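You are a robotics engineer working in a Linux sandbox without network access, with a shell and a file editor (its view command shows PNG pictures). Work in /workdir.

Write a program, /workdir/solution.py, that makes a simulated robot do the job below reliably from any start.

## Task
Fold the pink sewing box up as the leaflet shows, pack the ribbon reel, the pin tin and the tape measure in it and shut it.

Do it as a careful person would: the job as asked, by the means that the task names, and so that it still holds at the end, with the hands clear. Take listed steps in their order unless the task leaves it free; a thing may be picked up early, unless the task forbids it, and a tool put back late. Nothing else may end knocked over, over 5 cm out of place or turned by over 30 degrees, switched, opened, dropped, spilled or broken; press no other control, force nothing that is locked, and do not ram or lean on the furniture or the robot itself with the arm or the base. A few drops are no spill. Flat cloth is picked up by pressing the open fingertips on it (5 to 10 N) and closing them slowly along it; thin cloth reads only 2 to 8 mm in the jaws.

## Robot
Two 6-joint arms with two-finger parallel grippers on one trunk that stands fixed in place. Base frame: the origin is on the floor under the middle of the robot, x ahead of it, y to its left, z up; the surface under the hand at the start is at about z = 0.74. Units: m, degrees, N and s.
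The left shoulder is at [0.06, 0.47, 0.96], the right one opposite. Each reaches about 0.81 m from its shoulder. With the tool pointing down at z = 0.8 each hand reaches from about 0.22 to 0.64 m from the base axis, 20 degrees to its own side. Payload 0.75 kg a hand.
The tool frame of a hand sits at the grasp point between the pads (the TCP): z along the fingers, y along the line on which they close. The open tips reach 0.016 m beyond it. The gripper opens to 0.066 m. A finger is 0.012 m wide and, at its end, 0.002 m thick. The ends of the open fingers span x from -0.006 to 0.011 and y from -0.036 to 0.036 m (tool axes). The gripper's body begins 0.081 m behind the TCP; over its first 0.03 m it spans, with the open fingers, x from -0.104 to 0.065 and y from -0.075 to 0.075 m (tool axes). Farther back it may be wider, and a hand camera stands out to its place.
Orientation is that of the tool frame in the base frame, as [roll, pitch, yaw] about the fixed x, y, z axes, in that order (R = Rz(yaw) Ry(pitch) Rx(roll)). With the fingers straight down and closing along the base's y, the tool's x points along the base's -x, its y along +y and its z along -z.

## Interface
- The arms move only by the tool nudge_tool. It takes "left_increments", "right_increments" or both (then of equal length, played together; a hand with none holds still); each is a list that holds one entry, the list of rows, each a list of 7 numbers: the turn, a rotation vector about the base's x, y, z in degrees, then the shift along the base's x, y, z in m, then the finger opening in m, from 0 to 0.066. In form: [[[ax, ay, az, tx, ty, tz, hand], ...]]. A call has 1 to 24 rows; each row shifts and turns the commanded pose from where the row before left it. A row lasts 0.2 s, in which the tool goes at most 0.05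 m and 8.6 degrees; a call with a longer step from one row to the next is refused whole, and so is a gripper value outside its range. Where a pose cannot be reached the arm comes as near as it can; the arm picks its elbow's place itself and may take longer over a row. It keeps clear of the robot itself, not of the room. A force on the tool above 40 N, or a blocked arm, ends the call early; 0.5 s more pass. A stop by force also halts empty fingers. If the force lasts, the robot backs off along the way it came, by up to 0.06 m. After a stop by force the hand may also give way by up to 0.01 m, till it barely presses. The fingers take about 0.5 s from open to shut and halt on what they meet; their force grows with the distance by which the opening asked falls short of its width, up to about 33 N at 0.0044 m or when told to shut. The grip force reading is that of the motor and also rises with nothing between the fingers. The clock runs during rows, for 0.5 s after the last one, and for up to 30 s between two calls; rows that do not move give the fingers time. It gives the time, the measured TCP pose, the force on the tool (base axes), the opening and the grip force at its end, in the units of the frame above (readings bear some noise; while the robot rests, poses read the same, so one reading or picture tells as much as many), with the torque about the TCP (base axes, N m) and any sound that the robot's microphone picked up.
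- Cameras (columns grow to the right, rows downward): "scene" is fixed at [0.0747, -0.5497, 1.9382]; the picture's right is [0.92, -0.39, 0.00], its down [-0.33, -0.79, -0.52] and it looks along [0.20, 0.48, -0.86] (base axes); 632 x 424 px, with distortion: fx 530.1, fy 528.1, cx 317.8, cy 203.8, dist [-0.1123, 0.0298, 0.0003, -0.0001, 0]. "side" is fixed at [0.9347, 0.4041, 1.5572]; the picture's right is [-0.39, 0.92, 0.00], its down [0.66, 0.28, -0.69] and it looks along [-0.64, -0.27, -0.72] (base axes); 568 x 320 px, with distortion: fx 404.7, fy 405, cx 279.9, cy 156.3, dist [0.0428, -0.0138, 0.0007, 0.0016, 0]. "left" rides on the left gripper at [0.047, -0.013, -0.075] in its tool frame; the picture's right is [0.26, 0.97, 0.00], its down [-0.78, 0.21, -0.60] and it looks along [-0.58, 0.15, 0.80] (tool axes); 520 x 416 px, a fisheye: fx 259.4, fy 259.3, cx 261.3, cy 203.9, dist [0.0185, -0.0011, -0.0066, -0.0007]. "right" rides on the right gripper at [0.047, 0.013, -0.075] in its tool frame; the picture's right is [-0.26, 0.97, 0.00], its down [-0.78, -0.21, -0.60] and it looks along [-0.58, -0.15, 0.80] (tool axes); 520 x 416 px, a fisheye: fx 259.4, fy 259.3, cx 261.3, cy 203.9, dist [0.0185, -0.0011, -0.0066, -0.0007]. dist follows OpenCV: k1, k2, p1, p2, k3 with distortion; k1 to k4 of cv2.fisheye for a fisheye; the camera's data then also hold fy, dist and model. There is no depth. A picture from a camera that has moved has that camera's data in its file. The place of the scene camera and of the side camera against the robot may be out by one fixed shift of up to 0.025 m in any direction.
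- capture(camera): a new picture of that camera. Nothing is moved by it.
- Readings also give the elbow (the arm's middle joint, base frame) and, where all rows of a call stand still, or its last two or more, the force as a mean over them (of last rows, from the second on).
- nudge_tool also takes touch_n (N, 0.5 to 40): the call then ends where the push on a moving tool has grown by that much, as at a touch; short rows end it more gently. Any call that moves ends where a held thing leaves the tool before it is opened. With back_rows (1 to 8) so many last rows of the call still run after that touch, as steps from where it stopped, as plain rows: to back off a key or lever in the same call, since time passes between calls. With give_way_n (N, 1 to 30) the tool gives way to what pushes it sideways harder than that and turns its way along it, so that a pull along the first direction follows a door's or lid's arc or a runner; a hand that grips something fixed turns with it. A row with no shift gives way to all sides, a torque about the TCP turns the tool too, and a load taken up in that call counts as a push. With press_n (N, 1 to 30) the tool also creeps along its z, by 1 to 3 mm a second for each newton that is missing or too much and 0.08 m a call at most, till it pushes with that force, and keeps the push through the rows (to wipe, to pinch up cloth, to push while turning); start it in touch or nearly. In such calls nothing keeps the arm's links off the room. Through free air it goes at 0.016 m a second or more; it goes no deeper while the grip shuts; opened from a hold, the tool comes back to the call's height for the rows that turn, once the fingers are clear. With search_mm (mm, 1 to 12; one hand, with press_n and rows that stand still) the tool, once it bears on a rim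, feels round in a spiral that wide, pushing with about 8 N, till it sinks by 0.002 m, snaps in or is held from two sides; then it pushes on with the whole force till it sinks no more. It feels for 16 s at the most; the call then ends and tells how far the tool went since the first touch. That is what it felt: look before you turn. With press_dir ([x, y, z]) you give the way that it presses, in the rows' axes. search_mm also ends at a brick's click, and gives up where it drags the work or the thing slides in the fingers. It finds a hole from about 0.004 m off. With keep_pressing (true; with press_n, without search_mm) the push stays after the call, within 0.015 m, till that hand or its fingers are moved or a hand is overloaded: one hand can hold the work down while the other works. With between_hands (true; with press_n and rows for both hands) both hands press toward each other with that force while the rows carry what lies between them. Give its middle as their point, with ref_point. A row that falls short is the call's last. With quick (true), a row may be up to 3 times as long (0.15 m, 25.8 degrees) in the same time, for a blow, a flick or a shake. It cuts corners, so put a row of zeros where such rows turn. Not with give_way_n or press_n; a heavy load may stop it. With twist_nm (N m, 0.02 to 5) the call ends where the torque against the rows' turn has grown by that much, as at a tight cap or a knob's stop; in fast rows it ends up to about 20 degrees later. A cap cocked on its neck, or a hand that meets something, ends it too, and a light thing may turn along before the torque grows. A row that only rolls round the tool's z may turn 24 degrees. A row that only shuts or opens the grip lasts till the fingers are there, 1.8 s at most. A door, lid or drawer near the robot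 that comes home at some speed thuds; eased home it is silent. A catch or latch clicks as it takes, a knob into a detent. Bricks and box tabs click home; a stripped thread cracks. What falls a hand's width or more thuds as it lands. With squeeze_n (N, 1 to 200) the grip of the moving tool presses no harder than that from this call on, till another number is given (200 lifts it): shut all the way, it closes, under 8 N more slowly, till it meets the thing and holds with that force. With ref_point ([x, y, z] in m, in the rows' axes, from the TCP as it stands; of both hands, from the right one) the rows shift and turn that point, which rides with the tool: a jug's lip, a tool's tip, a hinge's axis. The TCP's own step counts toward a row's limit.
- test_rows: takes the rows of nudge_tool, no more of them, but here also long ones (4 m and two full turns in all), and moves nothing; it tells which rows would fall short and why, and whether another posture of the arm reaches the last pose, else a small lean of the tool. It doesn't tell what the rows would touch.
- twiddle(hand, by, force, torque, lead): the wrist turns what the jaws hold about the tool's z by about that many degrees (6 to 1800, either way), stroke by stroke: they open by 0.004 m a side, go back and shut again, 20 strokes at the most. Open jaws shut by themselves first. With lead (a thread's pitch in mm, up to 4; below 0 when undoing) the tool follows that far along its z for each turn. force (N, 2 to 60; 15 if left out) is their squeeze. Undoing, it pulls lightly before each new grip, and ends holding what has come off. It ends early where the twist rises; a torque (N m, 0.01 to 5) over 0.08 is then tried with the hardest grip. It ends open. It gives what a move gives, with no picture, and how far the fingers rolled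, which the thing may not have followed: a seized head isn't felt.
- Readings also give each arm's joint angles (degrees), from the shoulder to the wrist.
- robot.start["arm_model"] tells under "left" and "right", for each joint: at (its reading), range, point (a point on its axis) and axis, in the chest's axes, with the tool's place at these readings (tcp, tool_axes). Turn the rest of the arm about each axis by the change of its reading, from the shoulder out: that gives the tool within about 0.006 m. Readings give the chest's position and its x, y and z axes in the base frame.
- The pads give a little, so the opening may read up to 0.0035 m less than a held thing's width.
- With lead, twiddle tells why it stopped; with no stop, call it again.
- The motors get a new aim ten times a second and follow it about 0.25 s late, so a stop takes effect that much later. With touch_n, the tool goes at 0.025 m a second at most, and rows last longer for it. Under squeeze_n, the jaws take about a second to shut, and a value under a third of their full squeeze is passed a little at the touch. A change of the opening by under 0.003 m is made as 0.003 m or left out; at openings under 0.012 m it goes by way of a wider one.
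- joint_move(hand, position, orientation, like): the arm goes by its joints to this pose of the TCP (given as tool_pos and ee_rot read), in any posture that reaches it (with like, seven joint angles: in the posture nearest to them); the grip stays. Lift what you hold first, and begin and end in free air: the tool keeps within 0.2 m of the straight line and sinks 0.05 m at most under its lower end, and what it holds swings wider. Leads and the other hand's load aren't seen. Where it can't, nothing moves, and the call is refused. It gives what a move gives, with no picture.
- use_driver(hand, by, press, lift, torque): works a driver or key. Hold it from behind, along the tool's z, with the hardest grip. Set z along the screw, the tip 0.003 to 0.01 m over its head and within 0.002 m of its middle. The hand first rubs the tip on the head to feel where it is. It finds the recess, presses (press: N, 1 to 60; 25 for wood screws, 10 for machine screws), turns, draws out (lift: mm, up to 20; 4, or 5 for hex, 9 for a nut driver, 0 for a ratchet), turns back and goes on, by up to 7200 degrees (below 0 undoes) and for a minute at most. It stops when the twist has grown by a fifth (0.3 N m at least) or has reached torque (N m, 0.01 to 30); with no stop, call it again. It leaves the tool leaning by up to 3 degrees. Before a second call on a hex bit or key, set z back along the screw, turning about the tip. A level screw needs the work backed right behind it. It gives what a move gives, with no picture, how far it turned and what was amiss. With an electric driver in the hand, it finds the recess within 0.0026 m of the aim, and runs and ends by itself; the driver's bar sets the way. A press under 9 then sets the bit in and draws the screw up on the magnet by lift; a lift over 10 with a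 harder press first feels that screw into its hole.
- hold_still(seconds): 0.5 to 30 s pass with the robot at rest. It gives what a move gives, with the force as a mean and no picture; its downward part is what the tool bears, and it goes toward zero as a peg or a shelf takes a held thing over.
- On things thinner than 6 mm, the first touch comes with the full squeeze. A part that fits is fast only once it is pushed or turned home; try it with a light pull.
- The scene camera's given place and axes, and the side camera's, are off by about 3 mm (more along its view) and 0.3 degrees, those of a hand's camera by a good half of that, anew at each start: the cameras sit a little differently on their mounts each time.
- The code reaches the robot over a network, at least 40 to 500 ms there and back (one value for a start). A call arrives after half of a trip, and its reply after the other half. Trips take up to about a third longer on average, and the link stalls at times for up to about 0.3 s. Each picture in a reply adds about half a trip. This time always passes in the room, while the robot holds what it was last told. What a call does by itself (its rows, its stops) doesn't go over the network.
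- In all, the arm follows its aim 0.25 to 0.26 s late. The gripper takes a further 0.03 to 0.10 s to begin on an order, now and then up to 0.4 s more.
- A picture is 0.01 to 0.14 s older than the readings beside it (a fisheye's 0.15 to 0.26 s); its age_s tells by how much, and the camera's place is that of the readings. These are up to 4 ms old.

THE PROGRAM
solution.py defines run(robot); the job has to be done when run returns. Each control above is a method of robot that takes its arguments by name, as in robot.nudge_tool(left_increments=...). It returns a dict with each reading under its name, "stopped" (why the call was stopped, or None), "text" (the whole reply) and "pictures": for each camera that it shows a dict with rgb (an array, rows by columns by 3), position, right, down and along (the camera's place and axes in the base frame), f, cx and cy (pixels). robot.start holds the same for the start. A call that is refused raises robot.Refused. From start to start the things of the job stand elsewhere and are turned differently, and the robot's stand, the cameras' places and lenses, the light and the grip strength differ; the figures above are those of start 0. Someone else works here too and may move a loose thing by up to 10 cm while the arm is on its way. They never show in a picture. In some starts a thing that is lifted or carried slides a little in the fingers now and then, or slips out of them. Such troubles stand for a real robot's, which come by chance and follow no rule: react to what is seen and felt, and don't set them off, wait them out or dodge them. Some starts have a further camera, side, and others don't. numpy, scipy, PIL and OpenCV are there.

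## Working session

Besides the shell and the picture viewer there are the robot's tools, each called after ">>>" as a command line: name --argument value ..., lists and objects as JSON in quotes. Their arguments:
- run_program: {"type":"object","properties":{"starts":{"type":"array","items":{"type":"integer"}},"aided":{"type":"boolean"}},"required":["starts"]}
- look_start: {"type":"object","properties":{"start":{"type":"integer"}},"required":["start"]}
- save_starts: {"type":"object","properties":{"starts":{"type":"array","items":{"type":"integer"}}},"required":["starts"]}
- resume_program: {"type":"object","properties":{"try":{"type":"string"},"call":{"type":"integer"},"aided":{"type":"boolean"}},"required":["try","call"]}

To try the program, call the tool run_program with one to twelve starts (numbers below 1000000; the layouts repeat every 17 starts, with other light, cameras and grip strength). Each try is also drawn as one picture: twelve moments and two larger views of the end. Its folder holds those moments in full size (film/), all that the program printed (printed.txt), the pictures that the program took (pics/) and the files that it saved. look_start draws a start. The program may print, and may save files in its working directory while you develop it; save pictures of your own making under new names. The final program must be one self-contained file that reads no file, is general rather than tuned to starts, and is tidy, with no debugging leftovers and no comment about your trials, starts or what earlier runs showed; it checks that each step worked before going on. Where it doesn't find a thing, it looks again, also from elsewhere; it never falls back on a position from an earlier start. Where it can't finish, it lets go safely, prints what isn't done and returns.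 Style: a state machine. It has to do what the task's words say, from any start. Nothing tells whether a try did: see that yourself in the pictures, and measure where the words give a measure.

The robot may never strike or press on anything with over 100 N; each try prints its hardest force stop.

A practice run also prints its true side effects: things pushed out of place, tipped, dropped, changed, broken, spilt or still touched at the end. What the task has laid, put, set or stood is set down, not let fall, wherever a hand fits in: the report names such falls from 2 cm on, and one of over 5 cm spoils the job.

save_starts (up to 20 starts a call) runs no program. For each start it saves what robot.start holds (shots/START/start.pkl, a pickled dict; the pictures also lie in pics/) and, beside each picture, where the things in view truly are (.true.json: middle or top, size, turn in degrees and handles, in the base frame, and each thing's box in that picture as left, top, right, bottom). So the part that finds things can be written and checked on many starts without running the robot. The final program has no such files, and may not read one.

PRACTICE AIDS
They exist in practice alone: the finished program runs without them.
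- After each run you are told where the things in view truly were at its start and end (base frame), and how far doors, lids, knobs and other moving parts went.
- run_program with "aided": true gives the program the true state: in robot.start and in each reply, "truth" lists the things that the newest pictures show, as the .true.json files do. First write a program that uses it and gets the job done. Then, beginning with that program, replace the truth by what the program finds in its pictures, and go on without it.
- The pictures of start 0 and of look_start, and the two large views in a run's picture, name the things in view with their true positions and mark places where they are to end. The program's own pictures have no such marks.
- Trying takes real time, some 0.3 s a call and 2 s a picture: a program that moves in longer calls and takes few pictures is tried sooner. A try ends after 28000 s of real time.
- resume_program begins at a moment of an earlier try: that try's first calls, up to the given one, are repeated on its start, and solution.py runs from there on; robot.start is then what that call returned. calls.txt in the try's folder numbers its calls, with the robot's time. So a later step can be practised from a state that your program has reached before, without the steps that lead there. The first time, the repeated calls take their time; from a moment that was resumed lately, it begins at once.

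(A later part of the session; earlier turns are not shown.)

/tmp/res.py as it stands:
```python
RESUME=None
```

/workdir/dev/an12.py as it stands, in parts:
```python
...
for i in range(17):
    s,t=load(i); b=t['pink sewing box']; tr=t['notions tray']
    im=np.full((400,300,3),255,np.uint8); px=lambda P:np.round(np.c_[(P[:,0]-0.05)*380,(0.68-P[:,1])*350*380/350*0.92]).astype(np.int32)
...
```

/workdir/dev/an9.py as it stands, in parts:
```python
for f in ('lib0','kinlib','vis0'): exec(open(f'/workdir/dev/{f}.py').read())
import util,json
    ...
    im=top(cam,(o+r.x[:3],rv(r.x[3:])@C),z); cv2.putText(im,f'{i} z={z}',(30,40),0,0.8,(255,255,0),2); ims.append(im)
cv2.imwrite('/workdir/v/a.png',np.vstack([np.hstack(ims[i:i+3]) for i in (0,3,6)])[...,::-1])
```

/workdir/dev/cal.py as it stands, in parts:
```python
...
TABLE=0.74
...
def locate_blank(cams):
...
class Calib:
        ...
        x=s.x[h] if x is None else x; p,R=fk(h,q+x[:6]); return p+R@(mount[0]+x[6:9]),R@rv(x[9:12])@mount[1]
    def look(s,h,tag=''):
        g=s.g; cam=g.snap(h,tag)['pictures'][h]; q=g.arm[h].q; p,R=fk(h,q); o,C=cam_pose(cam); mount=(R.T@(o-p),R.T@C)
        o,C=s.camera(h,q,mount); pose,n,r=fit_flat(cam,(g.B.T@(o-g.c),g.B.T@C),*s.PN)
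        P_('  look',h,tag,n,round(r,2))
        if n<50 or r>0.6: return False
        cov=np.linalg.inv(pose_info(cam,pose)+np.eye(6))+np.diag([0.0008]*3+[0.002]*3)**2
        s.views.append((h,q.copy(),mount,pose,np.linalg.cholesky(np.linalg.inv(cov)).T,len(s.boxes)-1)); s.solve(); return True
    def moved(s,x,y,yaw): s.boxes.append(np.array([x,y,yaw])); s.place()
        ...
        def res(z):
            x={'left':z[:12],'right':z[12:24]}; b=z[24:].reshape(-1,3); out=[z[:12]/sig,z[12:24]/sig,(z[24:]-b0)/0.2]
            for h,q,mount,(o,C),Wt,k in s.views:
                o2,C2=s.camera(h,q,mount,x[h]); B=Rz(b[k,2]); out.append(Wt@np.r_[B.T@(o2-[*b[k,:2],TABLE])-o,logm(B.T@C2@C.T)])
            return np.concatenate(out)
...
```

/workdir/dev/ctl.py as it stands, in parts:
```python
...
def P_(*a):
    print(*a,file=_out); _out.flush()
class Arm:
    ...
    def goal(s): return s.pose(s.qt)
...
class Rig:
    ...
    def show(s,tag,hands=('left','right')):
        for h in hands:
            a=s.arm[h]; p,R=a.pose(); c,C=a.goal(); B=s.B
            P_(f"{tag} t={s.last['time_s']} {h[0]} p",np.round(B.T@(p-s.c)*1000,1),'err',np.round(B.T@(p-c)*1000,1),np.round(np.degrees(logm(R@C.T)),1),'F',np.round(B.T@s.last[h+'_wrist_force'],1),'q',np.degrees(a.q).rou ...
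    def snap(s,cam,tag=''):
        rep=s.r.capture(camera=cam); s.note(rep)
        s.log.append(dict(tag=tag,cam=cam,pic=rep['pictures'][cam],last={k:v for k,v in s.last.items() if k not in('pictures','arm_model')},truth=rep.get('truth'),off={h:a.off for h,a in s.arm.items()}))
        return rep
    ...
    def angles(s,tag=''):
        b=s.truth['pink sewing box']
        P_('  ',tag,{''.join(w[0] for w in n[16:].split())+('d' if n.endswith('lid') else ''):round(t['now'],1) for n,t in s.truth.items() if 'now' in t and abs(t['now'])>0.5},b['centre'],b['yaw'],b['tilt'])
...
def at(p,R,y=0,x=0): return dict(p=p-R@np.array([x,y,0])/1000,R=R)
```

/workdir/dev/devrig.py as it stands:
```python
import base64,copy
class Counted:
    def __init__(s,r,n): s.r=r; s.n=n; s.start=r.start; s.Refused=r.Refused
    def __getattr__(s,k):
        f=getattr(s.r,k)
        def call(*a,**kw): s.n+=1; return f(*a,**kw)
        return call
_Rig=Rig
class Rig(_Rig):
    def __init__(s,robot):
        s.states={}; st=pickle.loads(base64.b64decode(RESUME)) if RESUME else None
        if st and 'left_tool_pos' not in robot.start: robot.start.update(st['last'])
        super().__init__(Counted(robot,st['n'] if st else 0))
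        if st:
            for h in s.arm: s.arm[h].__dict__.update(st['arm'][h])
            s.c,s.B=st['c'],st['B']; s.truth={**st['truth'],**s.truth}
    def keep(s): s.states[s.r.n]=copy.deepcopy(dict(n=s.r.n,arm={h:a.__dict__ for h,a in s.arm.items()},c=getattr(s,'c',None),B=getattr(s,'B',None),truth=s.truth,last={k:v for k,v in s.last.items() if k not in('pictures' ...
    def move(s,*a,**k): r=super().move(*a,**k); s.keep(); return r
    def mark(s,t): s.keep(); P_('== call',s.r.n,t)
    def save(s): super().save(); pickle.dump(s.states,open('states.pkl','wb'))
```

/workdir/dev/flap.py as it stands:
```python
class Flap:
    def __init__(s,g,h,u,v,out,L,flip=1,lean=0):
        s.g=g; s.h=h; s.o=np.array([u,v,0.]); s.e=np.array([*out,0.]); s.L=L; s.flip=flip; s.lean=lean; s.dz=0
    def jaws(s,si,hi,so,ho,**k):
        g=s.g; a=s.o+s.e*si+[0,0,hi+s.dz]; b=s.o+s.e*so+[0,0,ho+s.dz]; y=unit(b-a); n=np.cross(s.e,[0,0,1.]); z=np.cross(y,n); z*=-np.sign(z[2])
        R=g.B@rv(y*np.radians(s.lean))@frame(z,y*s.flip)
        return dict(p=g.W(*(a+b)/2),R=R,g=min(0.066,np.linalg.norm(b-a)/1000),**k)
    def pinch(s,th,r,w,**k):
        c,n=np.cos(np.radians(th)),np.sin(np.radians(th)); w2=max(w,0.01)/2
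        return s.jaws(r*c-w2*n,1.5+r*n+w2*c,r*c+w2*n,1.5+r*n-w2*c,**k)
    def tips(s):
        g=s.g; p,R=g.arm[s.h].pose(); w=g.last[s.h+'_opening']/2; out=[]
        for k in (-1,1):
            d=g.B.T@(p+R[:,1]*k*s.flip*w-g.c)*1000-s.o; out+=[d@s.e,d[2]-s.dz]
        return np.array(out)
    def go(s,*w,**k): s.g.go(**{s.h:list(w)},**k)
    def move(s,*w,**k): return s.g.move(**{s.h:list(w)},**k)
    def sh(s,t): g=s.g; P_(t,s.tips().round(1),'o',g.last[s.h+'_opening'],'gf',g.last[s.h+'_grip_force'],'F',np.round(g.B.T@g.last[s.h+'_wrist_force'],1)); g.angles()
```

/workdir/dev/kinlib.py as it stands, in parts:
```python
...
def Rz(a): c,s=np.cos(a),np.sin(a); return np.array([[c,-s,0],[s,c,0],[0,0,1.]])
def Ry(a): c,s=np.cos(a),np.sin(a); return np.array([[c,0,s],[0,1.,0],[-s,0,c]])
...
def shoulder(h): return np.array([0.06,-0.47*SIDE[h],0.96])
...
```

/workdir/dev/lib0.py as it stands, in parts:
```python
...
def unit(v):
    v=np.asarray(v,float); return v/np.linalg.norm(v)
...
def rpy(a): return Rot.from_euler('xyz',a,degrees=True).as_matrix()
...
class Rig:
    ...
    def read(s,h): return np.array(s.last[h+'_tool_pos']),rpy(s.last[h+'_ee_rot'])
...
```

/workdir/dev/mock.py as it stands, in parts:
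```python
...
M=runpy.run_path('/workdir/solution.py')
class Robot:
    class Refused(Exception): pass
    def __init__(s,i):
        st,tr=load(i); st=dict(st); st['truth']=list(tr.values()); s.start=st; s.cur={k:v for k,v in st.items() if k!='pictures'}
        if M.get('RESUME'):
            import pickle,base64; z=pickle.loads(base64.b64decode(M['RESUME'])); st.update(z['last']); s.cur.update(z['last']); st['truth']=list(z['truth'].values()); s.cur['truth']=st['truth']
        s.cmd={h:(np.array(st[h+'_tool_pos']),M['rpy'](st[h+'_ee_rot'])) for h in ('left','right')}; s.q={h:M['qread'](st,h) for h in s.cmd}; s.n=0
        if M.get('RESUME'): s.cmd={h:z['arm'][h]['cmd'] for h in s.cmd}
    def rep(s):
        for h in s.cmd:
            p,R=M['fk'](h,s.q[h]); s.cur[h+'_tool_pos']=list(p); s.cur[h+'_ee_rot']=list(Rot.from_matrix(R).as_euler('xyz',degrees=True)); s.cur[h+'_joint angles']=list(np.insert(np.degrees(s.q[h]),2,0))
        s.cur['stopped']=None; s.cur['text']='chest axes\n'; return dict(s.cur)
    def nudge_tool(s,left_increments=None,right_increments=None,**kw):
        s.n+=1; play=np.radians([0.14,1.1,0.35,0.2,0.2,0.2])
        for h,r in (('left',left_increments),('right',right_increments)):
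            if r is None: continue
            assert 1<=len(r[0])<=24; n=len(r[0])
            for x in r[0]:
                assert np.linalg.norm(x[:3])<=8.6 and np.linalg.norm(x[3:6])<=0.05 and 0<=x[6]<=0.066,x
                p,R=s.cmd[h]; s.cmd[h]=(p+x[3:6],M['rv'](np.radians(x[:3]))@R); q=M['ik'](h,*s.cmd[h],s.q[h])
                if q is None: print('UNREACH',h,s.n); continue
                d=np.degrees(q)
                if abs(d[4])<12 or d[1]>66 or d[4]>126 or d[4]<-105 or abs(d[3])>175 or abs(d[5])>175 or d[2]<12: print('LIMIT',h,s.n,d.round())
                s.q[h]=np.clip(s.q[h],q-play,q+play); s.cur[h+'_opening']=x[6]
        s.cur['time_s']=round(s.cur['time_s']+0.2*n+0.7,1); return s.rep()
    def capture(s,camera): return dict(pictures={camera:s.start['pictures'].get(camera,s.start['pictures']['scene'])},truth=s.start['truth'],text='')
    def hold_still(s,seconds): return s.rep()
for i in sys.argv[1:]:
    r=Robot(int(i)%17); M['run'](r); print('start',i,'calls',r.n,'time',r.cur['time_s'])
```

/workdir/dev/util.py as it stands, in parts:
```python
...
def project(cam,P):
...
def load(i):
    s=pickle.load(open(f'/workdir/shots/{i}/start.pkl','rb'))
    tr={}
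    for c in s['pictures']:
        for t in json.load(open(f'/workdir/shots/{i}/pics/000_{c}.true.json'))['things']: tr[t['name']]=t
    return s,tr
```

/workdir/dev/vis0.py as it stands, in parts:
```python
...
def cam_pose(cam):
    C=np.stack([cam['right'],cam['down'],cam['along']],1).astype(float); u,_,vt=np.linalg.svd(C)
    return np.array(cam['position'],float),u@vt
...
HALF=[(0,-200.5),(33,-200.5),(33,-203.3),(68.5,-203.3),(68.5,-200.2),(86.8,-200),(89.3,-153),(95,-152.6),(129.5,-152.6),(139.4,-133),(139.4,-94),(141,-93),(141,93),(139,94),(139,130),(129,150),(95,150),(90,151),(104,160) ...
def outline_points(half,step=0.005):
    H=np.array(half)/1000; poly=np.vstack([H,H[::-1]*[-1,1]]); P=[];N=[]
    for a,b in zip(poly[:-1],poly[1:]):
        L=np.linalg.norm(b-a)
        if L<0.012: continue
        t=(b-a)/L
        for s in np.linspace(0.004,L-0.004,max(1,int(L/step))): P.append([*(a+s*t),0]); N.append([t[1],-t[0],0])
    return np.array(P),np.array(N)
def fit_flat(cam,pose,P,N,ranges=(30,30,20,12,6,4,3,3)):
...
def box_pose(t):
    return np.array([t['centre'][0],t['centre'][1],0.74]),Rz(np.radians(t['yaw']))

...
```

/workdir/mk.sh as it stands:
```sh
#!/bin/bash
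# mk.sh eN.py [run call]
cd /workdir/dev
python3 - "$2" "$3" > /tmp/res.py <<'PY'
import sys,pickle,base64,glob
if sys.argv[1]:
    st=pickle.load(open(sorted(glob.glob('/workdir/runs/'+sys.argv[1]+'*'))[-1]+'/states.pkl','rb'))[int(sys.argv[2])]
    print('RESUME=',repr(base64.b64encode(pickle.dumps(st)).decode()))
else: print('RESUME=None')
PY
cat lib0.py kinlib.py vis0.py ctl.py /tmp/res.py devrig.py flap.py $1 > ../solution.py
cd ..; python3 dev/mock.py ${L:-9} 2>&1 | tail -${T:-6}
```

```bash
cd /workdir && cat > /tmp/t2.py <<'EOF'
import sys; sys.path.insert(0,'/workdir/dev')
import os; os.chdir('/tmp')
for f in ('lib0','kinlib','vis0','ctl','cal'): exec(open(f'/workdir/dev/{f}.py').read())
from util import load
ims=[]; res=0.0027; xs=np.arange(0.88,0.05,-res); ys=np.arange(0.8,-0.45,-res)
for i in range(17):
    st,tr=load(i); c,B=box_pose(tr['pink sewing box']); cam=st['pictures']['scene']; o,C=cam_pose(cam)
    (o,C),n,r=fit_flat(cam,(B.T@(o-c),B.T@C),*outline_points(HALF)); pose=(c+B@o,B@C)
    Y,X=np.meshgrid(ys,xs); uv=project(cam,np.stack([X,Y,X*0+.74],-1),pose).astype(np.float32); im=cv2.remap(cam['rgb'],uv[...,0],uv[...,1],cv2.INTER_LINEAR); im=(255*(im/255.)**0.75).astype(np.uint8)
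    px=lambda x,y:(int((0.8-y)/res),int((0.88-x)/res))
    for x in (0.175,0.4,0.6): cv2.line(im,px(x,0.8),px(x,-0.45),(0,255,255),1)
    for y in (0,0.4): cv2.line(im,px(0,y),px(1,y),(0,255,255),1)
    cv2.circle(im,px(0.06,-0.47),int(0.70/res),(255,0,0),1); cv2.putText(im,str(i),(5,22),0,0.8,(255,255,0),2); ims.append(im)
ims+=[ims[0]*0]*3
cv2.imwrite('/workdir/v/a.png',np.vstack([np.hstack(ims[i:i+4]) for i in range(0,20,4)])[...,::-1])
EOF
python3 /tmp/t2.py
```

```text
(no output)
```

View /workdir/v/a.png

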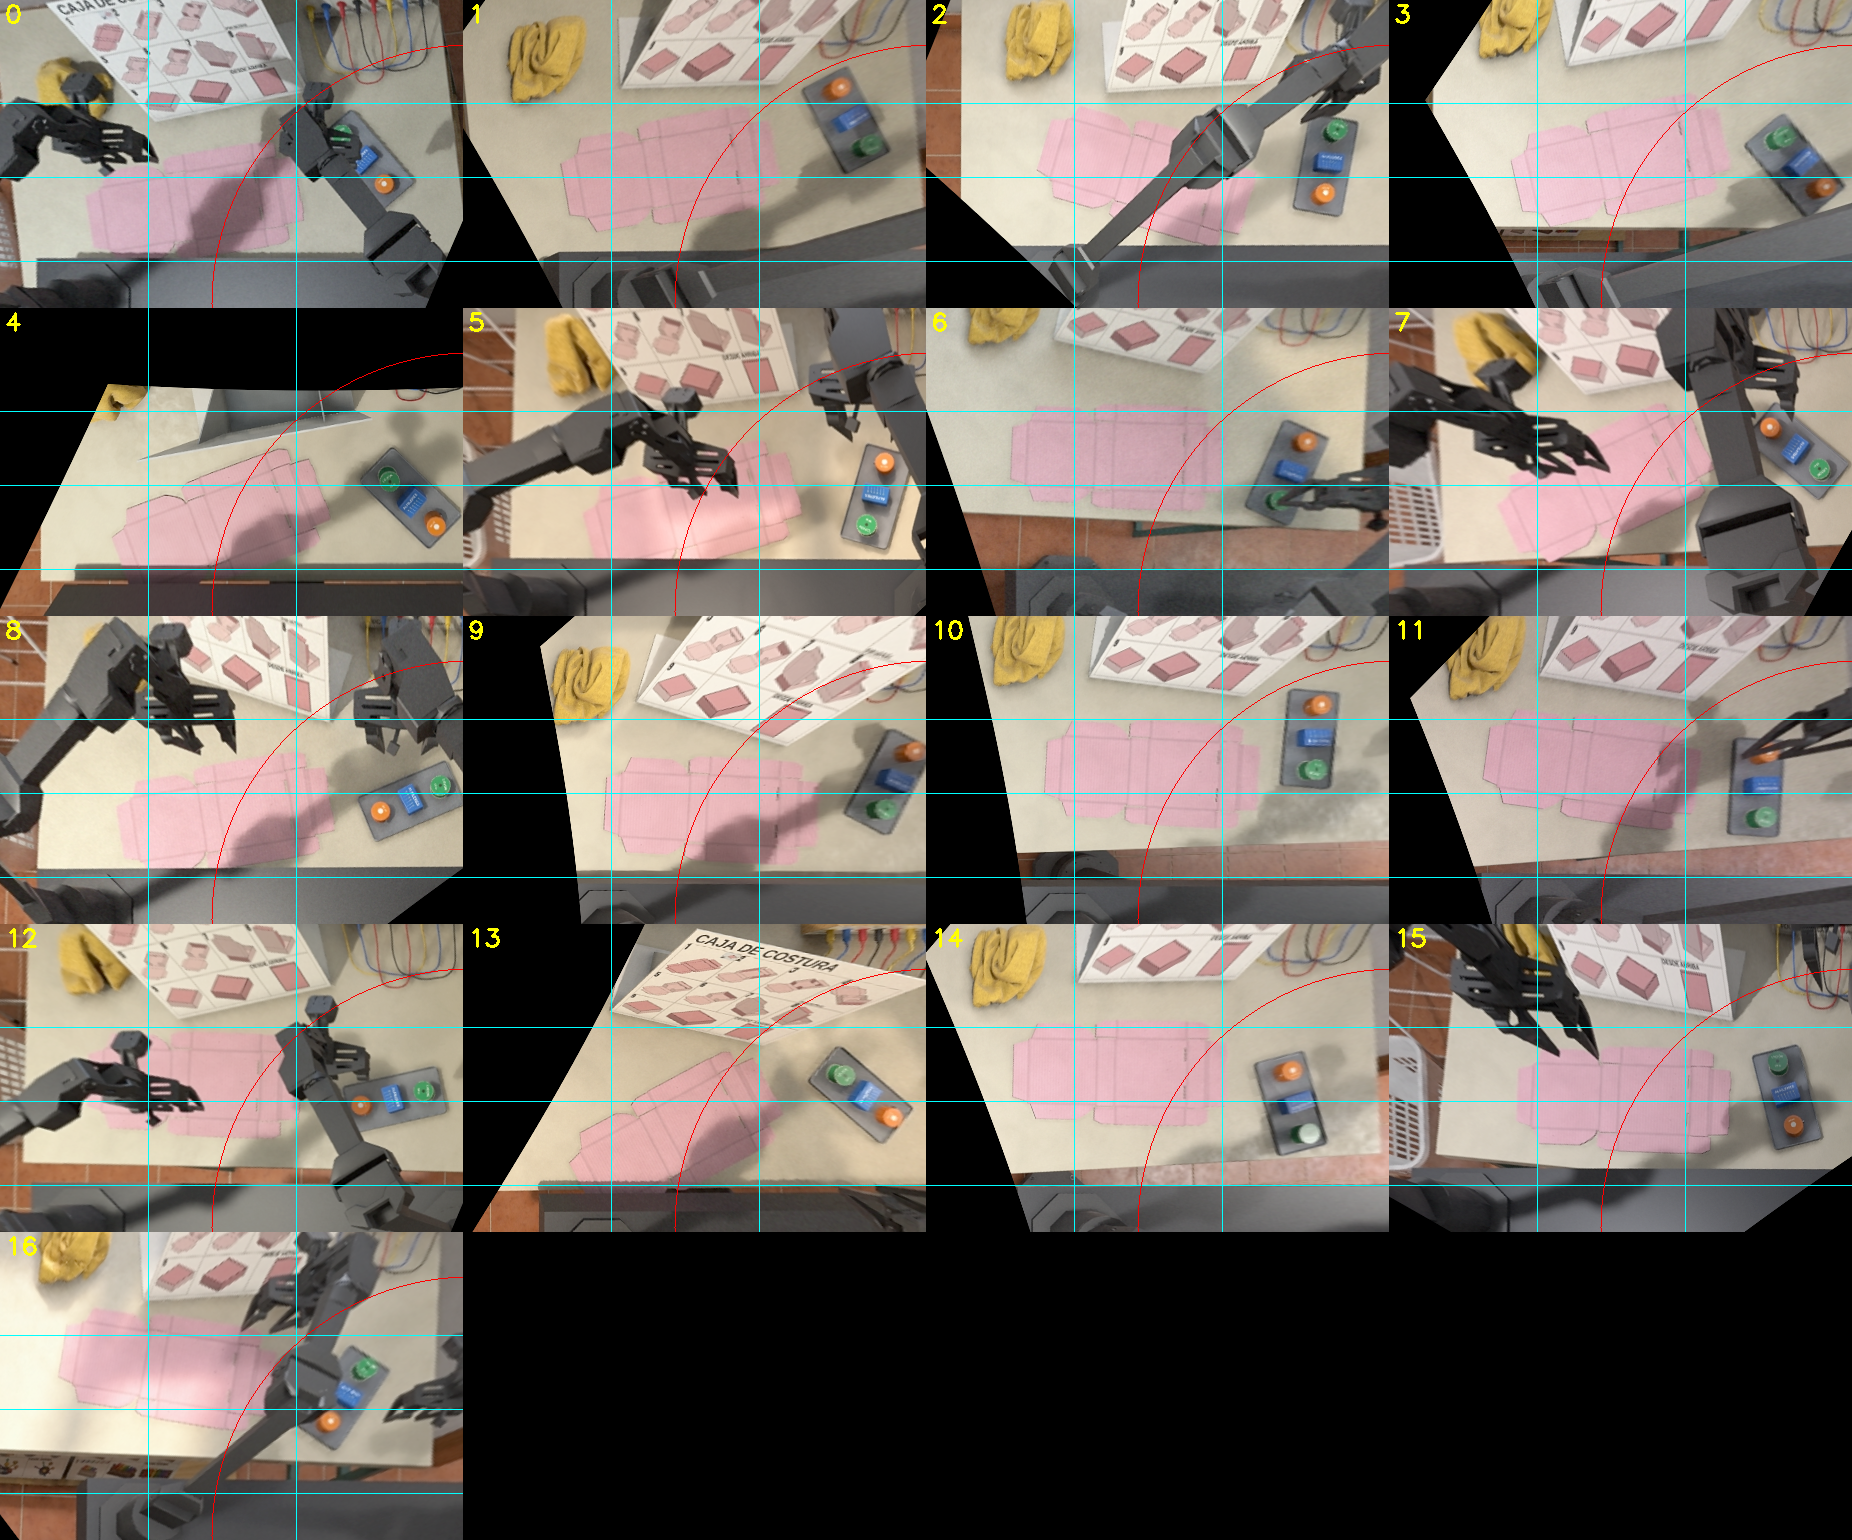

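```bash
cd /workdir && cat > /tmp/t3.py <<'EOF'
import sys; sys.path.insert(0,'/workdir/dev')
import os; os.chdir('/tmp')
for f in ('lib0','kinlib','vis0','ctl','cal'): exec(open(f'/workdir/dev/{f}.py').read())
from util import load
out=[]
for i in range(17):
    st,tr=load(i); c,B=box_pose(tr['pink sewing box'])
    for cn in ('scene','side'):
        if cn not in st['pictures']: continue
        cam=st['pictures'][cn]; o,C=cam_pose(cam)
        (o,C),n,r=fit_flat(cam,(B.T@(o-c),B.T@C),*outline_points(HALF)); pose=(c+B@o,B@C)
        for h in ('left','right'):
            p=np.array(st[h+'_tool_pos']); R=rpy(st[h+'_ee_rot']); m=p-R[:,2]*0.1; d=R.T@(pose[0]-m); uv=project(cam,m[None],pose)[0]
            if 40<uv[0]<cam['rgb'].shape[1]-40 and 40<uv[1]<cam['rgb'].shape[0]-40: out.append((cam,pose,p,R,d,np.linalg.norm(d)/cam['f']*1000,i,cn,h))
ims=[]
for ax,other in ((1,0),(0,1)):
    L=sorted(out,key=lambda o:-abs(o[4][ax])/np.linalg.norm(o[4])+0.05*o[5])[:3]
    for cam,pose,p,R,d,mm,i,cn,h in L:
        a,z=np.meshgrid(np.arange(-0.15,0.15,0.0006),np.arange(-0.27,0.04,0.0006)); P=p+a[...,None]*R[:,other]+z[...,None]*R[:,2]
        uv=project(cam,P,pose).astype(np.float32); im=cv2.remap(cam['rgb'],uv[...,0],uv[...,1],cv2.INTER_CUBIC); im=(255*(im/255.)**0.55).astype(np.uint8)
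        for t in np.arange(-0.1,0.11,0.05): cv2.line(im,(int((t+.15)/.0006),0),(int((t+.15)/.0006),600),(0,255,255),1)
        for t in (0.016,-0.034,-0.084,-0.134,-0.184): cv2.line(im,(0,int((t+.27)/.0006)),(600,int((t+.27)/.0006)),(0,255,255),1)
        cv2.putText(im,f"{i}{cn} {h} ax{'xy'[other]} {np.round(unit(d),1)}",(5,20),0,0.6,(255,0,0),2); ims.append(im)
cv2.imwrite('/workdir/v/a.png',np.vstack([np.hstack(ims[:3]),np.hstack(ims[3:])])[...,::-1])
EOF
python3 /tmp/t3.py
```

```text
(no output)
```

View /workdir/v/a.png

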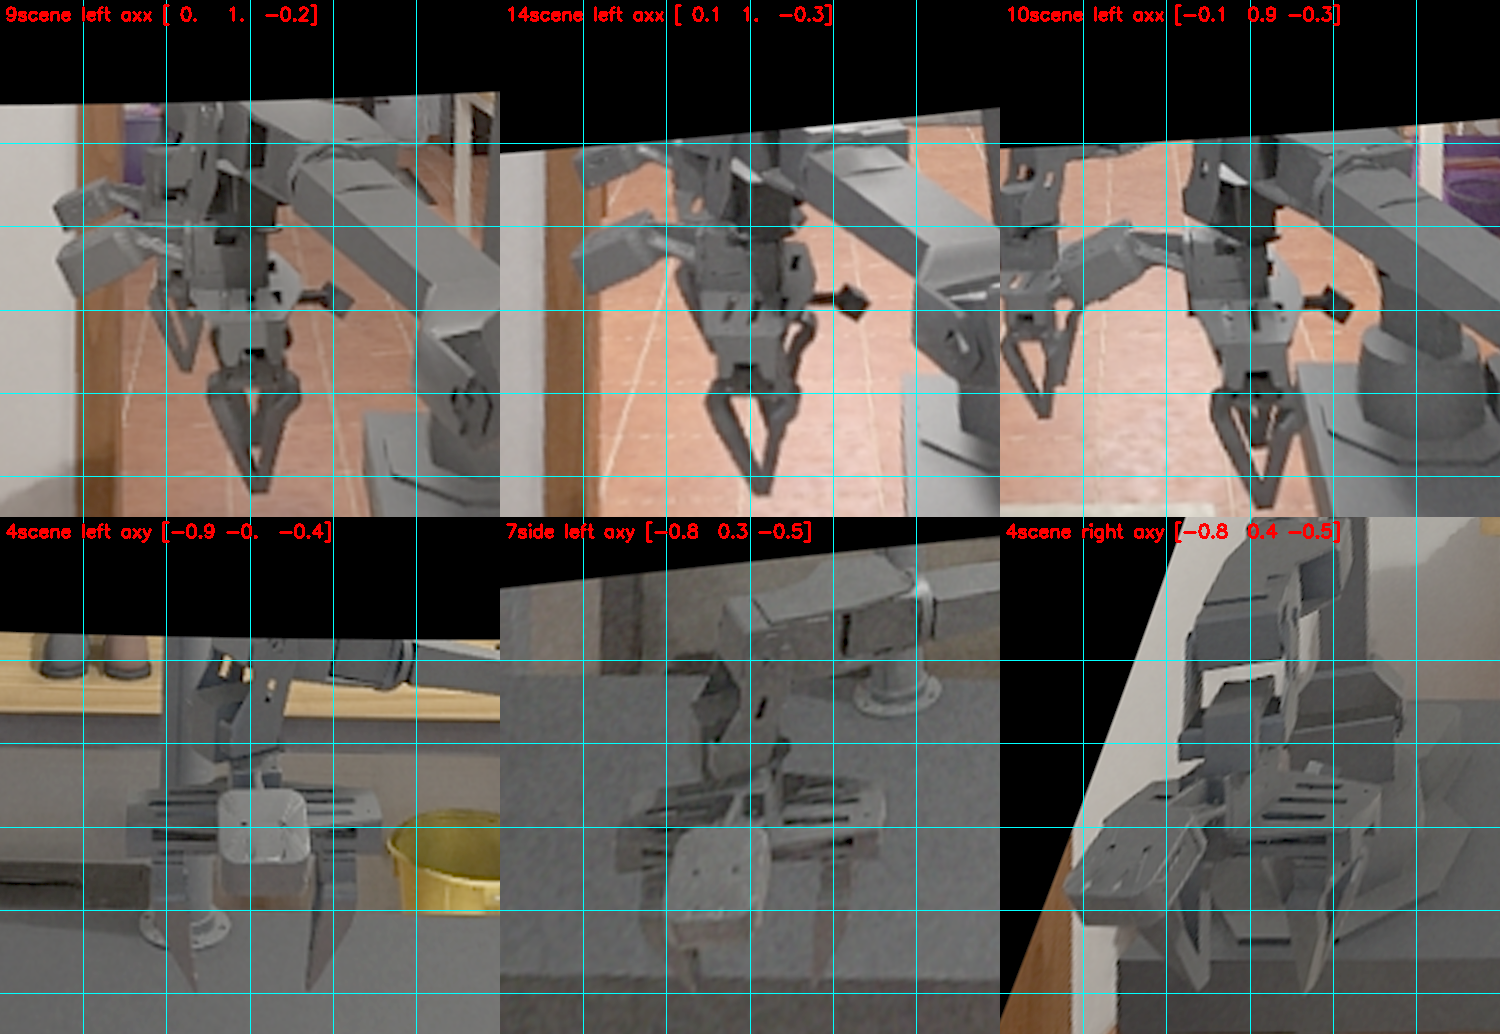

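```bash
cd /workdir && python3 - <<'EOF'
s=open('dev/mock.py').read()
s=s.replace("class Robot:",'''from scipy.spatial import cKDTree
def blk(x,y,z,st=10):
    a=[np.linspace(*r,max(2,int((r[1]-r[0])/st)+1)) for r in (x,y,z)]; G=np.stack(np.meshgrid(*a),-1).reshape(-1,3)
    return G[sum((G[:,i]==r[0])|(G[:,i]==r[1]) for i,r in enumerate((x,y,z)))>0]
BODY=np.vstack([blk((-35,30),(-76,76),(88,125)),blk((-112,-35),(-24,24),(112,160)),blk((30,65),(-25,25),(85,125)),blk((-32,32),(-32,32),(125,250))])
FING=np.vstack([blk((-6-21*min(z,57)/57,6+21*min(z,57)/57),(0,2+24*min(z,57)/57),(z,z+.01),8) for z in range(0,90,8)])
def cloud(h,q,w):
    p,R,A,O=M['chain'](h,q); P=np.vstack([BODY,FING+[0,w*500,0],FING*[1,-1,1]-[0,w*500,0]])*[1,1,-1]/1000+[0,0,0.016]; return p+P@R.T,O
class Robot:''')
s=s.replace("        s.cur['time_s']=","""        s.cur['time_s']=""")
s=s.replace("        for h,r in (('left',left_increments),('right',right_increments)):\n            if r is None: continue\n            assert 1<=len(r[0])<=24; n=len(r[0])\n            for x in r[0]:\n",
"""        n=len((left_increments or right_increments)[0]); assert 1<=n<=24; warn={}
        for k in range(n):
            for h,r in (('left',left_increments),('right',right_increments)):
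                if r is None: continue
                x=r[0][k]; assert len(r[0])==n
""")
s=s.replace("print('LIMIT',h,s.n,d.round())","warn['LIMIT '+h]=d.round()").replace("print('UNREACH',h,s.n)","warn['UNREACH '+h]=1")
s=s.replace("        s.cur['time_s']=","""            C={h:cloud(h,s.q[h]+OFF[h],s.cur[h+'_opening'])[0] for h in s.q}; dd=cKDTree(C['left']).query(C['right'],distance_upper_bound=0.05)[0].min()
            if dd<0.022: warn['hands']=min(warn.get('hands',99),round(dd*1000))
            for h,c in C.items():
                z=c[:len(BODY),2].min()-0.74
                if z<0.012: warn['table '+h]=min(warn.get('table '+h,99),round(z*1000))
                z=np.maximum(c[:,0]-0.175,c[:,2]-0.833).min()
                if z<0.012: warn['platform '+h]=min(warn.get('platform '+h,99),round(z*1000))
        if warn: print(s.n,s.tag,warn)
        s.cur['time_s']=""")
s=s.replace("; s.n=0\n","; s.n=0; s.tag=''\n").replace("from scipy.spatial import cKDTree","from scipy.spatial import cKDTree\nOFF={h:np.zeros(6) for h in ('left','right')}")
s=s.replace("r=Robot(int(i)%17); M['run'](r)","r=Robot(int(i)%17); r.mock=True; r.OFF=OFF; M['run'](r)")
open('dev/mock.py','w').write(s)
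s=open('dev/devrig.py').read()
s=s.replace("def mark(s,t): s.keep(); P_('== call',s.r.n,t)","def mark(s,t):\n        s.keep(); P_('== call',s.r.n,t)\n        if s.mock: s.r.r.tag=t; s.r.r.OFF.update({h:a.off for h,a in s.arm.items()})")
s=s.replace("s.states={};","s.states={}; s.mock=hasattr(robot,'mock'); s.cal=None;")
s=s.replace("s.c,s.B=st['c'],st['B'];","s.c,s.B=st['c'],st['B']; s.cal=Calib(s); s.cal.__dict__.update(st['cal']);")
s=s.replace("dict(n=s.r.n,","dict(n=s.r.n,cal={k:v for k,v in s.cal.__dict__.items() if k not in('g','PN')} if s.cal else None,")
open('dev/devrig.py','w').write(s)
s=open('mk.sh').read().replace("ctl.py /tmp/res.py devrig.py flap.py $1","ctl.py cal.py /tmp/res.py devrig.py steps.py $1")
open('mk.sh','w').write(s)
s=open('dev/cal.py').read()
s=s[:s.index('VIEWS=')]
s=s.replace("def look(s,h,tag=''):\n        g=s.g;","def look(s,h,tag='',keep=None):\n        g=s.g\n        if g.mock: return True\n        P,N=s.PN; k=keep(P*1000) if keep else np.ones(len(P),bool);").replace("*s.PN)\n        P_","P[k],N[k])\n        P_")
open('dev/cal.py','w').write(s)
EOF
cat > dev/steps.py <<'EOF'
rad=np.radians
def lean(g,h,p,tmin=0,az=None,r=0.55):
    """fisheye-down attitude with the least lean (>= tmin) that keeps p in reach"""
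    d=g.B.T@(shoulder(h)-p); az=np.degrees(np.arctan2(d[1],d[0])) if az is None else az
    for t in range(tmin,49):
        R=g.O(t,az,az-180)
        if np.linalg.norm(p-0.216*R[:,2]-shoulder(h))<r: break
    return R
def up(g,h,z=0.90):
    p,R=g.arm[h].goal(); return dict(p=np.array([p[0],p[1],max(z,p[2])]),F=np.zeros(3))
def tipuv(g,h,y=0,x=0): p,R=g.arm[h].pose(); return g.B.T@(p+R@np.array([x,y,0])/1000-g.c)*1000
def check(g,t=''):
    c,B=box_pose(g.truth['pink sewing box']); P_('   est',t,(g.c[:2]*1000).round(1),round(np.degrees(np.arctan2(g.B[1,0],g.B[0,0])),1)); g.angles()
def calibrate(g):
    cal=g.cal=Calib(g); sc,x,y,yaw=locate_blank([g.r.start['pictures']['scene']]); cal.moved(x,y,yaw)
    for h in g.arm: cal.look(h,'start')
    g.mark('cal')
    for (lp,lt,la,lr),(rp,rt,ra,rr) in [(((0.36,0.30,0.98),5,120,-70),((0.36,-0.10,0.96),20,-120,60)),(((0.36,0.24,0.90),35,110,-70),((0.34,-0.10,0.88),40,-115,10)),(((0.36,0.18,0.92),25,150,20),((0.36,-0.16,0.90),35,-100,110)),(((0.38,0.28,0.92),20,90,80),((0.33,-0.20,1.0),10,-130,40))]:
        def pose(p,t,az,roll): return dict(p=np.array(p)+[np.clip(g.c[0],0.38,0.44)-0.40,0,0],R=g.B.T@g.O(t,az,roll))
        g.move(left=[pose(lp,lt,la,lr)],right=[pose(rp,rt,ra,rr)],step=0.04,turn=8,still=2)
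        for h in g.arm: cal.look(h,'cal')
    for h in g.arm: P_(h,np.degrees(cal.x[h][:6]).round(2),(cal.x[h][6:9]*1000).round(1),np.degrees(cal.x[h][9:]).round(2))
    P_('res',cal.res[27:].std().round(2)) if not g.mock else 0
    check(g)
def survey(g,keep=None):
    g.move(left=[up(g,'left'),dict(p=np.array([g.c[0]-0.02,g.c[1]+0.17,0.95]),R=g.B.T@g.O(10,110,-80),g=0.066)],step=0.04,turn=8,still=2)
    g.cal.look('left','survey',keep); check(g)
def drag(g,goal,N=10):
    for it in range(3):
        cur=g.cal.boxes[-1].copy(); d=np.array(goal)-cur
        if np.hypot(*d[:2])<0.008 and abs(d[2])<rad(2.5): return
        def world(b,t): return np.array([*(cur[:2]+t*d[:2]),TABLE])+Rz(cur[2]+t*d[2])@np.array([*b,0])/1000
        cands=[b for b in ((0,0),(0,-60),(30,200),(30,290)) if min(world(b,t)[0] for t in (0,1))>0.27]
        b=max(cands,key=lambda b:np.linalg.norm(world(b,1)-world(b,0))-0.004*np.any(b))
        p0,p1=world(b,0),world(b,1); far=max((p0,p1),key=lambda p:np.linalg.norm(p-shoulder('left'))); R=lean(g,'left',far,0,r=0.53); Z=np.array([0,0,0.001]); e=unit(p1-p0)
        g.mark(f'drag {b}')
        g.go(left=[up(g,'left'),dict(p=p0+80*Z,R=R,g=0.066),dict(p=p0+16*Z)],step=0.04,turn=8)
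        g.move(left=[dict(p=p0+3*Z,step=0.005),dict(F=[0,0,-N],n=2)],still=1); q0,R0=g.arm['left'].pose()
        g.move(left=[dict(p=world(b,t)+3*Z,R=Rz(t*d[2])@R,F=0.5*N*e-[0,0,N],step=0.01) for t in (0.25,0.5,0.75,1)],turn=2,still=1); g.show('dragged',['left'])
        g.move(left=[dict(F=[0,0,-N/2]),dict(p=p1+30*Z,F=[0,0,0])]); 
        g.cal.moved(*goal); survey(g)
def hold(g,u,v,N=20,tmin=30):
    p=g.W(u,v,3); R=lean(g,'right',p,tmin); Z=np.array([0,0,0.001]); p=p-R@[0.006,0,0]
    g.go(right=[up(g,'right'),dict(p=p+80*Z,R=R,g=0.05),dict(p=p+14*Z)],step=0.04,turn=8); g.move(right=[dict(p=p,step=0.005),dict(F=[0,0,-N],n=2)],still=1); g.show('hold',['right'])
def side(g,sg,v0=20,N=8,out=18,secs=8):
    W,B=g.W,g.B; g.mark(f'side{sg}')
    for t in range(20,48):
        R=B@Ry(rad(sg*out))@B.T@g.O(t,90,-90); y=33*np.sign((R[:,1]@B[:,0])*sg); x=6
        if np.linalg.norm(at(W(sg*153,v0,0),R,y,x)['p']-0.216*R[:,2]-shoulder('left'))<0.55: break
    dz=[0]; U=B[:,0]*sg; Z=np.array([0,0,1.])
    def f(u,z,**k): return dict(at(W(sg*u,v0,z+dz[0]),R,y,x),**k)
    def sh(t): P_(t,'finger',tipuv(g,'left',y,x).round(1),'F',np.round(B.T@g.last['left_wrist_force'],1),'hold',tipuv(g,'right').round(1)); g.angles()
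    def arc(th,r,n,**k): a=rad(th); return f(91.5+r*np.cos(a)+1.5*np.sin(a),1.5+r*np.sin(a)-1.5*np.cos(a),F=-n*U,**k)
    g.go(left=[up(g,'left'),f(151,110,g=0.066),f(151,14,step=0.025)],step=0.04,turn=8)
    g.move(left=[f(151,-3,step=0.004)],still=2); dz[0]=tipuv(g,'left',y,x)[2]; sh('down')
    g.move(left=[f(151,0,F=-2*Z),f(141,0,step=0.003),f(141,0,F=-N*U-Z,n=4)],right=[dict(n=4),dict(F=0.7*N*U-20*Z,n=4)],still=1); sh('push')
    g.move(left=[arc(th,49.5,N,step=0.003) for th in (10,25)],still=1); sh('25')
    g.move(left=[arc(th,49.5,n,step=0.004) for th,n in ((35,N),(45,5))],right=[dict(F=4*U-20*Z)],still=1); sh('45'); g.snap('left','45')
    g.move(left=[arc(th,r,n,step=0.006) for th,r,n in ((60,42,4),(75,38,4),(90,36,5),(110,36,5),(125,36,4))],still=1); sh('125')
    g.move(left=[arc(th,36,3,step=0.006)|dict(F=-3*U-4*Z) for th in (135,142)],still=1); sh('142'); g.r.hold_still(seconds=secs); sh('held'); g.snap('left','held')
    g.move(left=[arc(th,38,0,step=0.012) for th in (125,100,75,60)]+[f(118,70),f(118,120)],right=[dict(F=-20*Z)],still=1); sh('off')
def ear(g,sg,sv,top=135,secs=7,r=42):
    W,B=g.W,g.B; g.mark(f'ear{sg}{sv}')
    R=lean(g,'left',W(sg*115,sv*135,25),15 if sv<0 else 0,r=0.545)
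    def f(th,r=r,z=28,**k): a=rad(th); return dict(p=W(sg*(95-r*np.sin(a)+9*np.cos(a)),sv*(93.2+r*np.cos(a)+9*np.sin(a)),z),R=R,**k)
    g.go(left=[up(g,'left',0.86),f(-20,z=110,g=0),f(-20)],step=0.04,turn=8)
    g.move(left=[f(th,step=0.012) for th in np.linspace(0,top,10)],still=1); P_('finger',tipuv(g,'left').round(1)); g.angles(); g.r.hold_still(seconds=secs); g.angles('held')
    g.move(left=[f(th,step=0.02) for th in np.linspace(top,55,5)]+[f(55,z=110)],still=1); g.angles('off'); g.snap('left',f'ear{sg}{sv}')
EOF
cat > dev/e11.py <<'EOF'
def run(robot):
    g=Rig(robot)
    try:
        calibrate(g); g.move(right=[dict(p=np.array([0.33,-0.22,0.98]))],step=0.04)
        drag(g,(0.39,0.15,0))
        hold(g,-20,-70); side(g,1); g.snap('scene'); g.snap('left','far')
        g.move(right=[dict(F=[0,0,0]),up(g,'right',0.82)]); g.cal.moved(*g.cal.boxes[-1]); survey(g,lambda P:(P[:,0]<88)|(P[:,1]>152))
        hold(g,20,-70); side(g,-1); g.snap('scene')
        g.move(right=[dict(F=[0,0,0]),up(g,'right',0.86)]); g.cal.moved(*g.cal.boxes[-1]); survey(g,lambda P:(abs(P[:,0])<88)|(P[:,1]>152))
        g.mark('sides')
    finally: g.save()
EOF
L="15 16 13 9 6" T=40 ./mk.sh e11.py
```

```text
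41 side-1 {'table right': 11}
start 16 calls 42 time 96.8
2 cal {'LIMIT right': array([ 51.,   7., 126.,  50.,  12.,  -6.])}
31 side-1 {'LIMIT left': array([  58.,   20.,  138., -130.,    4.,   95.]), 'platform left': -9}
32 side-1 {'LIMIT left': array([  58.,   16.,  137., -102.,    3.,   66.]), 'platform left': -5}
33 side-1 {'LIMIT left': array([  57.,   16.,  138., -103.,    3.,   67.]), 'platform left': -5}
34 side-1 {'LIMIT left': array([  57.,   21.,  137., -140.,    6.,  104.]), 'platform left': -8}
35 side-1 {'LIMIT left': array([  54.,   21.,  135., -139.,    5.,  101.]), 'platform left': -9, 'table right': 11}
36 side-1 {'LIMIT left': array([ 54.,  15., 135., -64.,   4.,  25.]), 'platform left': 9, 'table right': 11}
37 side-1 {'LIMIT left': array([ 53.,  13., 134., -21.,   5., -19.]), 'table right': 11}
38 side-1 {'LIMIT left': array([ 45.,  20., 126.,  12.,   8., -59.]), 'table right': 11}
39 side-1 {'LIMIT left': array([ 44.,  22., 125.,  16.,   7., -64.]), 'table right': 11}
40 side-1 {'LIMIT left': array([ 52.,  11., 133.,  -6.,   9., -35.]), 'table right': 11}
41 side-1 {'table right': 11}
start 13 calls 42 time 94.6
2 cal {'LIMIT right': array([ 51.,   7., 126.,  50.,  12.,  -6.])}
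31 side-1 {'LIMIT left': array([  58.,   20.,  138., -130.,    4.,   95.]), 'platform left': -9}
32 side-1 {'LIMIT left': array([  58.,   16.,  137., -102.,    3.,   66.]), 'platform left': -5}
33 side-1 {'LIMIT left': array([  57.,   16.,  138., -103.,    3.,   67.]), 'platform left': -5}
34 side-1 {'LIMIT left': array([  57.,   21.,  137., -140.,    6.,  104.]), 'platform left': -8}
35 side-1 {'LIMIT left': array([  54.,   21.,  135., -139.,    5.,  101.]), 'platform left': -9, 'table right': 11}
36 side-1 {'LIMIT left': array([ 54.,  15., 135., -64.,   4.,  25.]), 'platform left': 9, 'table right': 11}
37 side-1 {'LIMIT left': array([ 53.,  13., 134., -21.,   5., -19.]), 'table right': 11}
38 side-1 {'LIMIT left': array([ 45.,  20., 126.,  12.,   8., -59.]), 'table right': 11}
39 side-1 {'LIMIT left': array([ 44.,  22., 125.,  16.,   7., -64.]), 'table right': 11}
40 side-1 {'LIMIT left': array([ 52.,  11., 133.,  -6.,   9., -35.]), 'table right': 11}
41 side-1 {'table right': 11}
start 9 calls 42 time 95.0
31 side-1 {'LIMIT left': array([  58.,   20.,  138., -130.,    4.,   95.]), 'platform left': -9}
32 side-1 {'LIMIT left': array([  58.,   16.,  137., -102.,    3.,   66.]), 'platform left': -5}
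33 side-1 {'LIMIT left': array([  57.,   16.,  138., -103.,    3.,   67.]), 'platform left': -5}
34 side-1 {'LIMIT left': array([  57.,   21.,  137., -140.,    6.,  104.]), 'platform left': -8}
35 side-1 {'LIMIT left': array([  54.,   21.,  135., -139.,    5.,  101.]), 'platform left': -9, 'table right': 11}
36 side-1 {'LIMIT left': array([ 54.,  15., 135., -64.,   4.,  25.]), 'platform left': 9, 'table right': 11}
37 side-1 {'LIMIT left': array([ 53.,  13., 134., -21.,   5., -19.]), 'table right': 11}
38 side-1 {'LIMIT left': array([ 45.,  20., 126.,  12.,   8., -59.]), 'table right': 11}
39 side-1 {'LIMIT left': array([ 44.,  22., 125.,  16.,   7., -64.]), 'table right': 11}
40 side-1 {'LIMIT left': array([ 52.,  11., 133.,  -6.,   9., -35.]), 'table right': 11}
41 side-1 {'table right': 11}
start 6 calls 42 time 94.8
```

```bash
cd /workdir && sed -i 's/for t in range(20,48):/for t in range(20 if sg>0 else 0,48):/' dev/steps.py && sed -i 's/drag(g,(0.39,0.15,0))/drag(g,(0.40,0.15,0))/; s/side(g,-1)/side(g,-1,v0=30,out=12)/; s/hold(g,20,-70)/hold(g,30,-70)/' dev/e11.py && sed -i 's/((0.34,-0.10,0.88),40,-115,10)/((0.36,-0.06,0.88),35,-115,10)/' dev/steps.py && L="15 16" T=30 ./mk.sh e11.py
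```

```text
29 side1 {'table right': 9}
30 side-1 {'table right': 9, 'platform left': 8}
31 side-1 {'platform left': 11, 'table right': 9}
32 side-1 {'platform left': 8, 'table right': 9}
33 side-1 {'platform left': 9, 'table right': 7}
34 side-1 {'table right': 7}
35 side-1 {'table right': 7}
36 side-1 {'table right': 7, 'hands': 21}
37 side-1 {'hands': 16, 'table right': 7}
38 side-1 {'table right': 7}
39 side-1 {'table right': 7, 'hands': 17}
start 15 calls 40 time 91.4
29 side1 {'table right': 9}
30 side-1 {'table right': 9, 'platform left': 8}
31 side-1 {'platform left': 11, 'table right': 9}
32 side-1 {'platform left': 8, 'table right': 9}
33 side-1 {'platform left': 9, 'table right': 7}
34 side-1 {'table right': 7}
35 side-1 {'table right': 7}
36 side-1 {'table right': 7, 'hands': 21}
37 side-1 {'hands': 16, 'table right': 7}
38 side-1 {'table right': 7}
39 side-1 {'table right': 7, 'hands': 17}
start 16 calls 40 time 94.4
```

```bash
cd /workdir && sed -i "s/R=lean(g,'right',p,tmin);/R=lean(g,'right',p,tmin,r=0.56);/" dev/steps.py && sed -i 's/hold(g,30,-70)/hold(g,10,-80)/; s/v0=30,out=12/v0=40,out=12/;s/0.40,0.15,0/0.40,0.14,0/' dev/e11.py && L="15" T=8 ./mk.sh e11.py
```

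```text
30 side-1 {'platform left': 8}
31 side-1 {'platform left': 11}
32 side-1 {'platform left': 8}
33 side-1 {'platform left': 9}
36 side-1 {'hands': 16}
37 side-1 {'hands': 5}
39 side-1 {'hands': 6}
start 15 calls 40 time 91.2
```

```bash
cd /workdir && sed -i "s/g.O(t,90,-90); y=33\*np.sign((R\[:,1\]@B\[:,0\])\*sg); x=6/g.O(t,90,-90*sg); y=33*np.sign((R[:,1]@B[:,0])*sg); x=6*(t>0)/" dev/steps.py && L="15" T=18 ./mk.sh e11.py
```

```text
31 side-1 {'platform left': 5}
32 side-1 {'platform left': 11}
33 side-1 {'platform left': 8}
34 side-1 {'platform left': 8}
38 side-1 {'hands': 19}
start 15 calls 42 time 99.6
```

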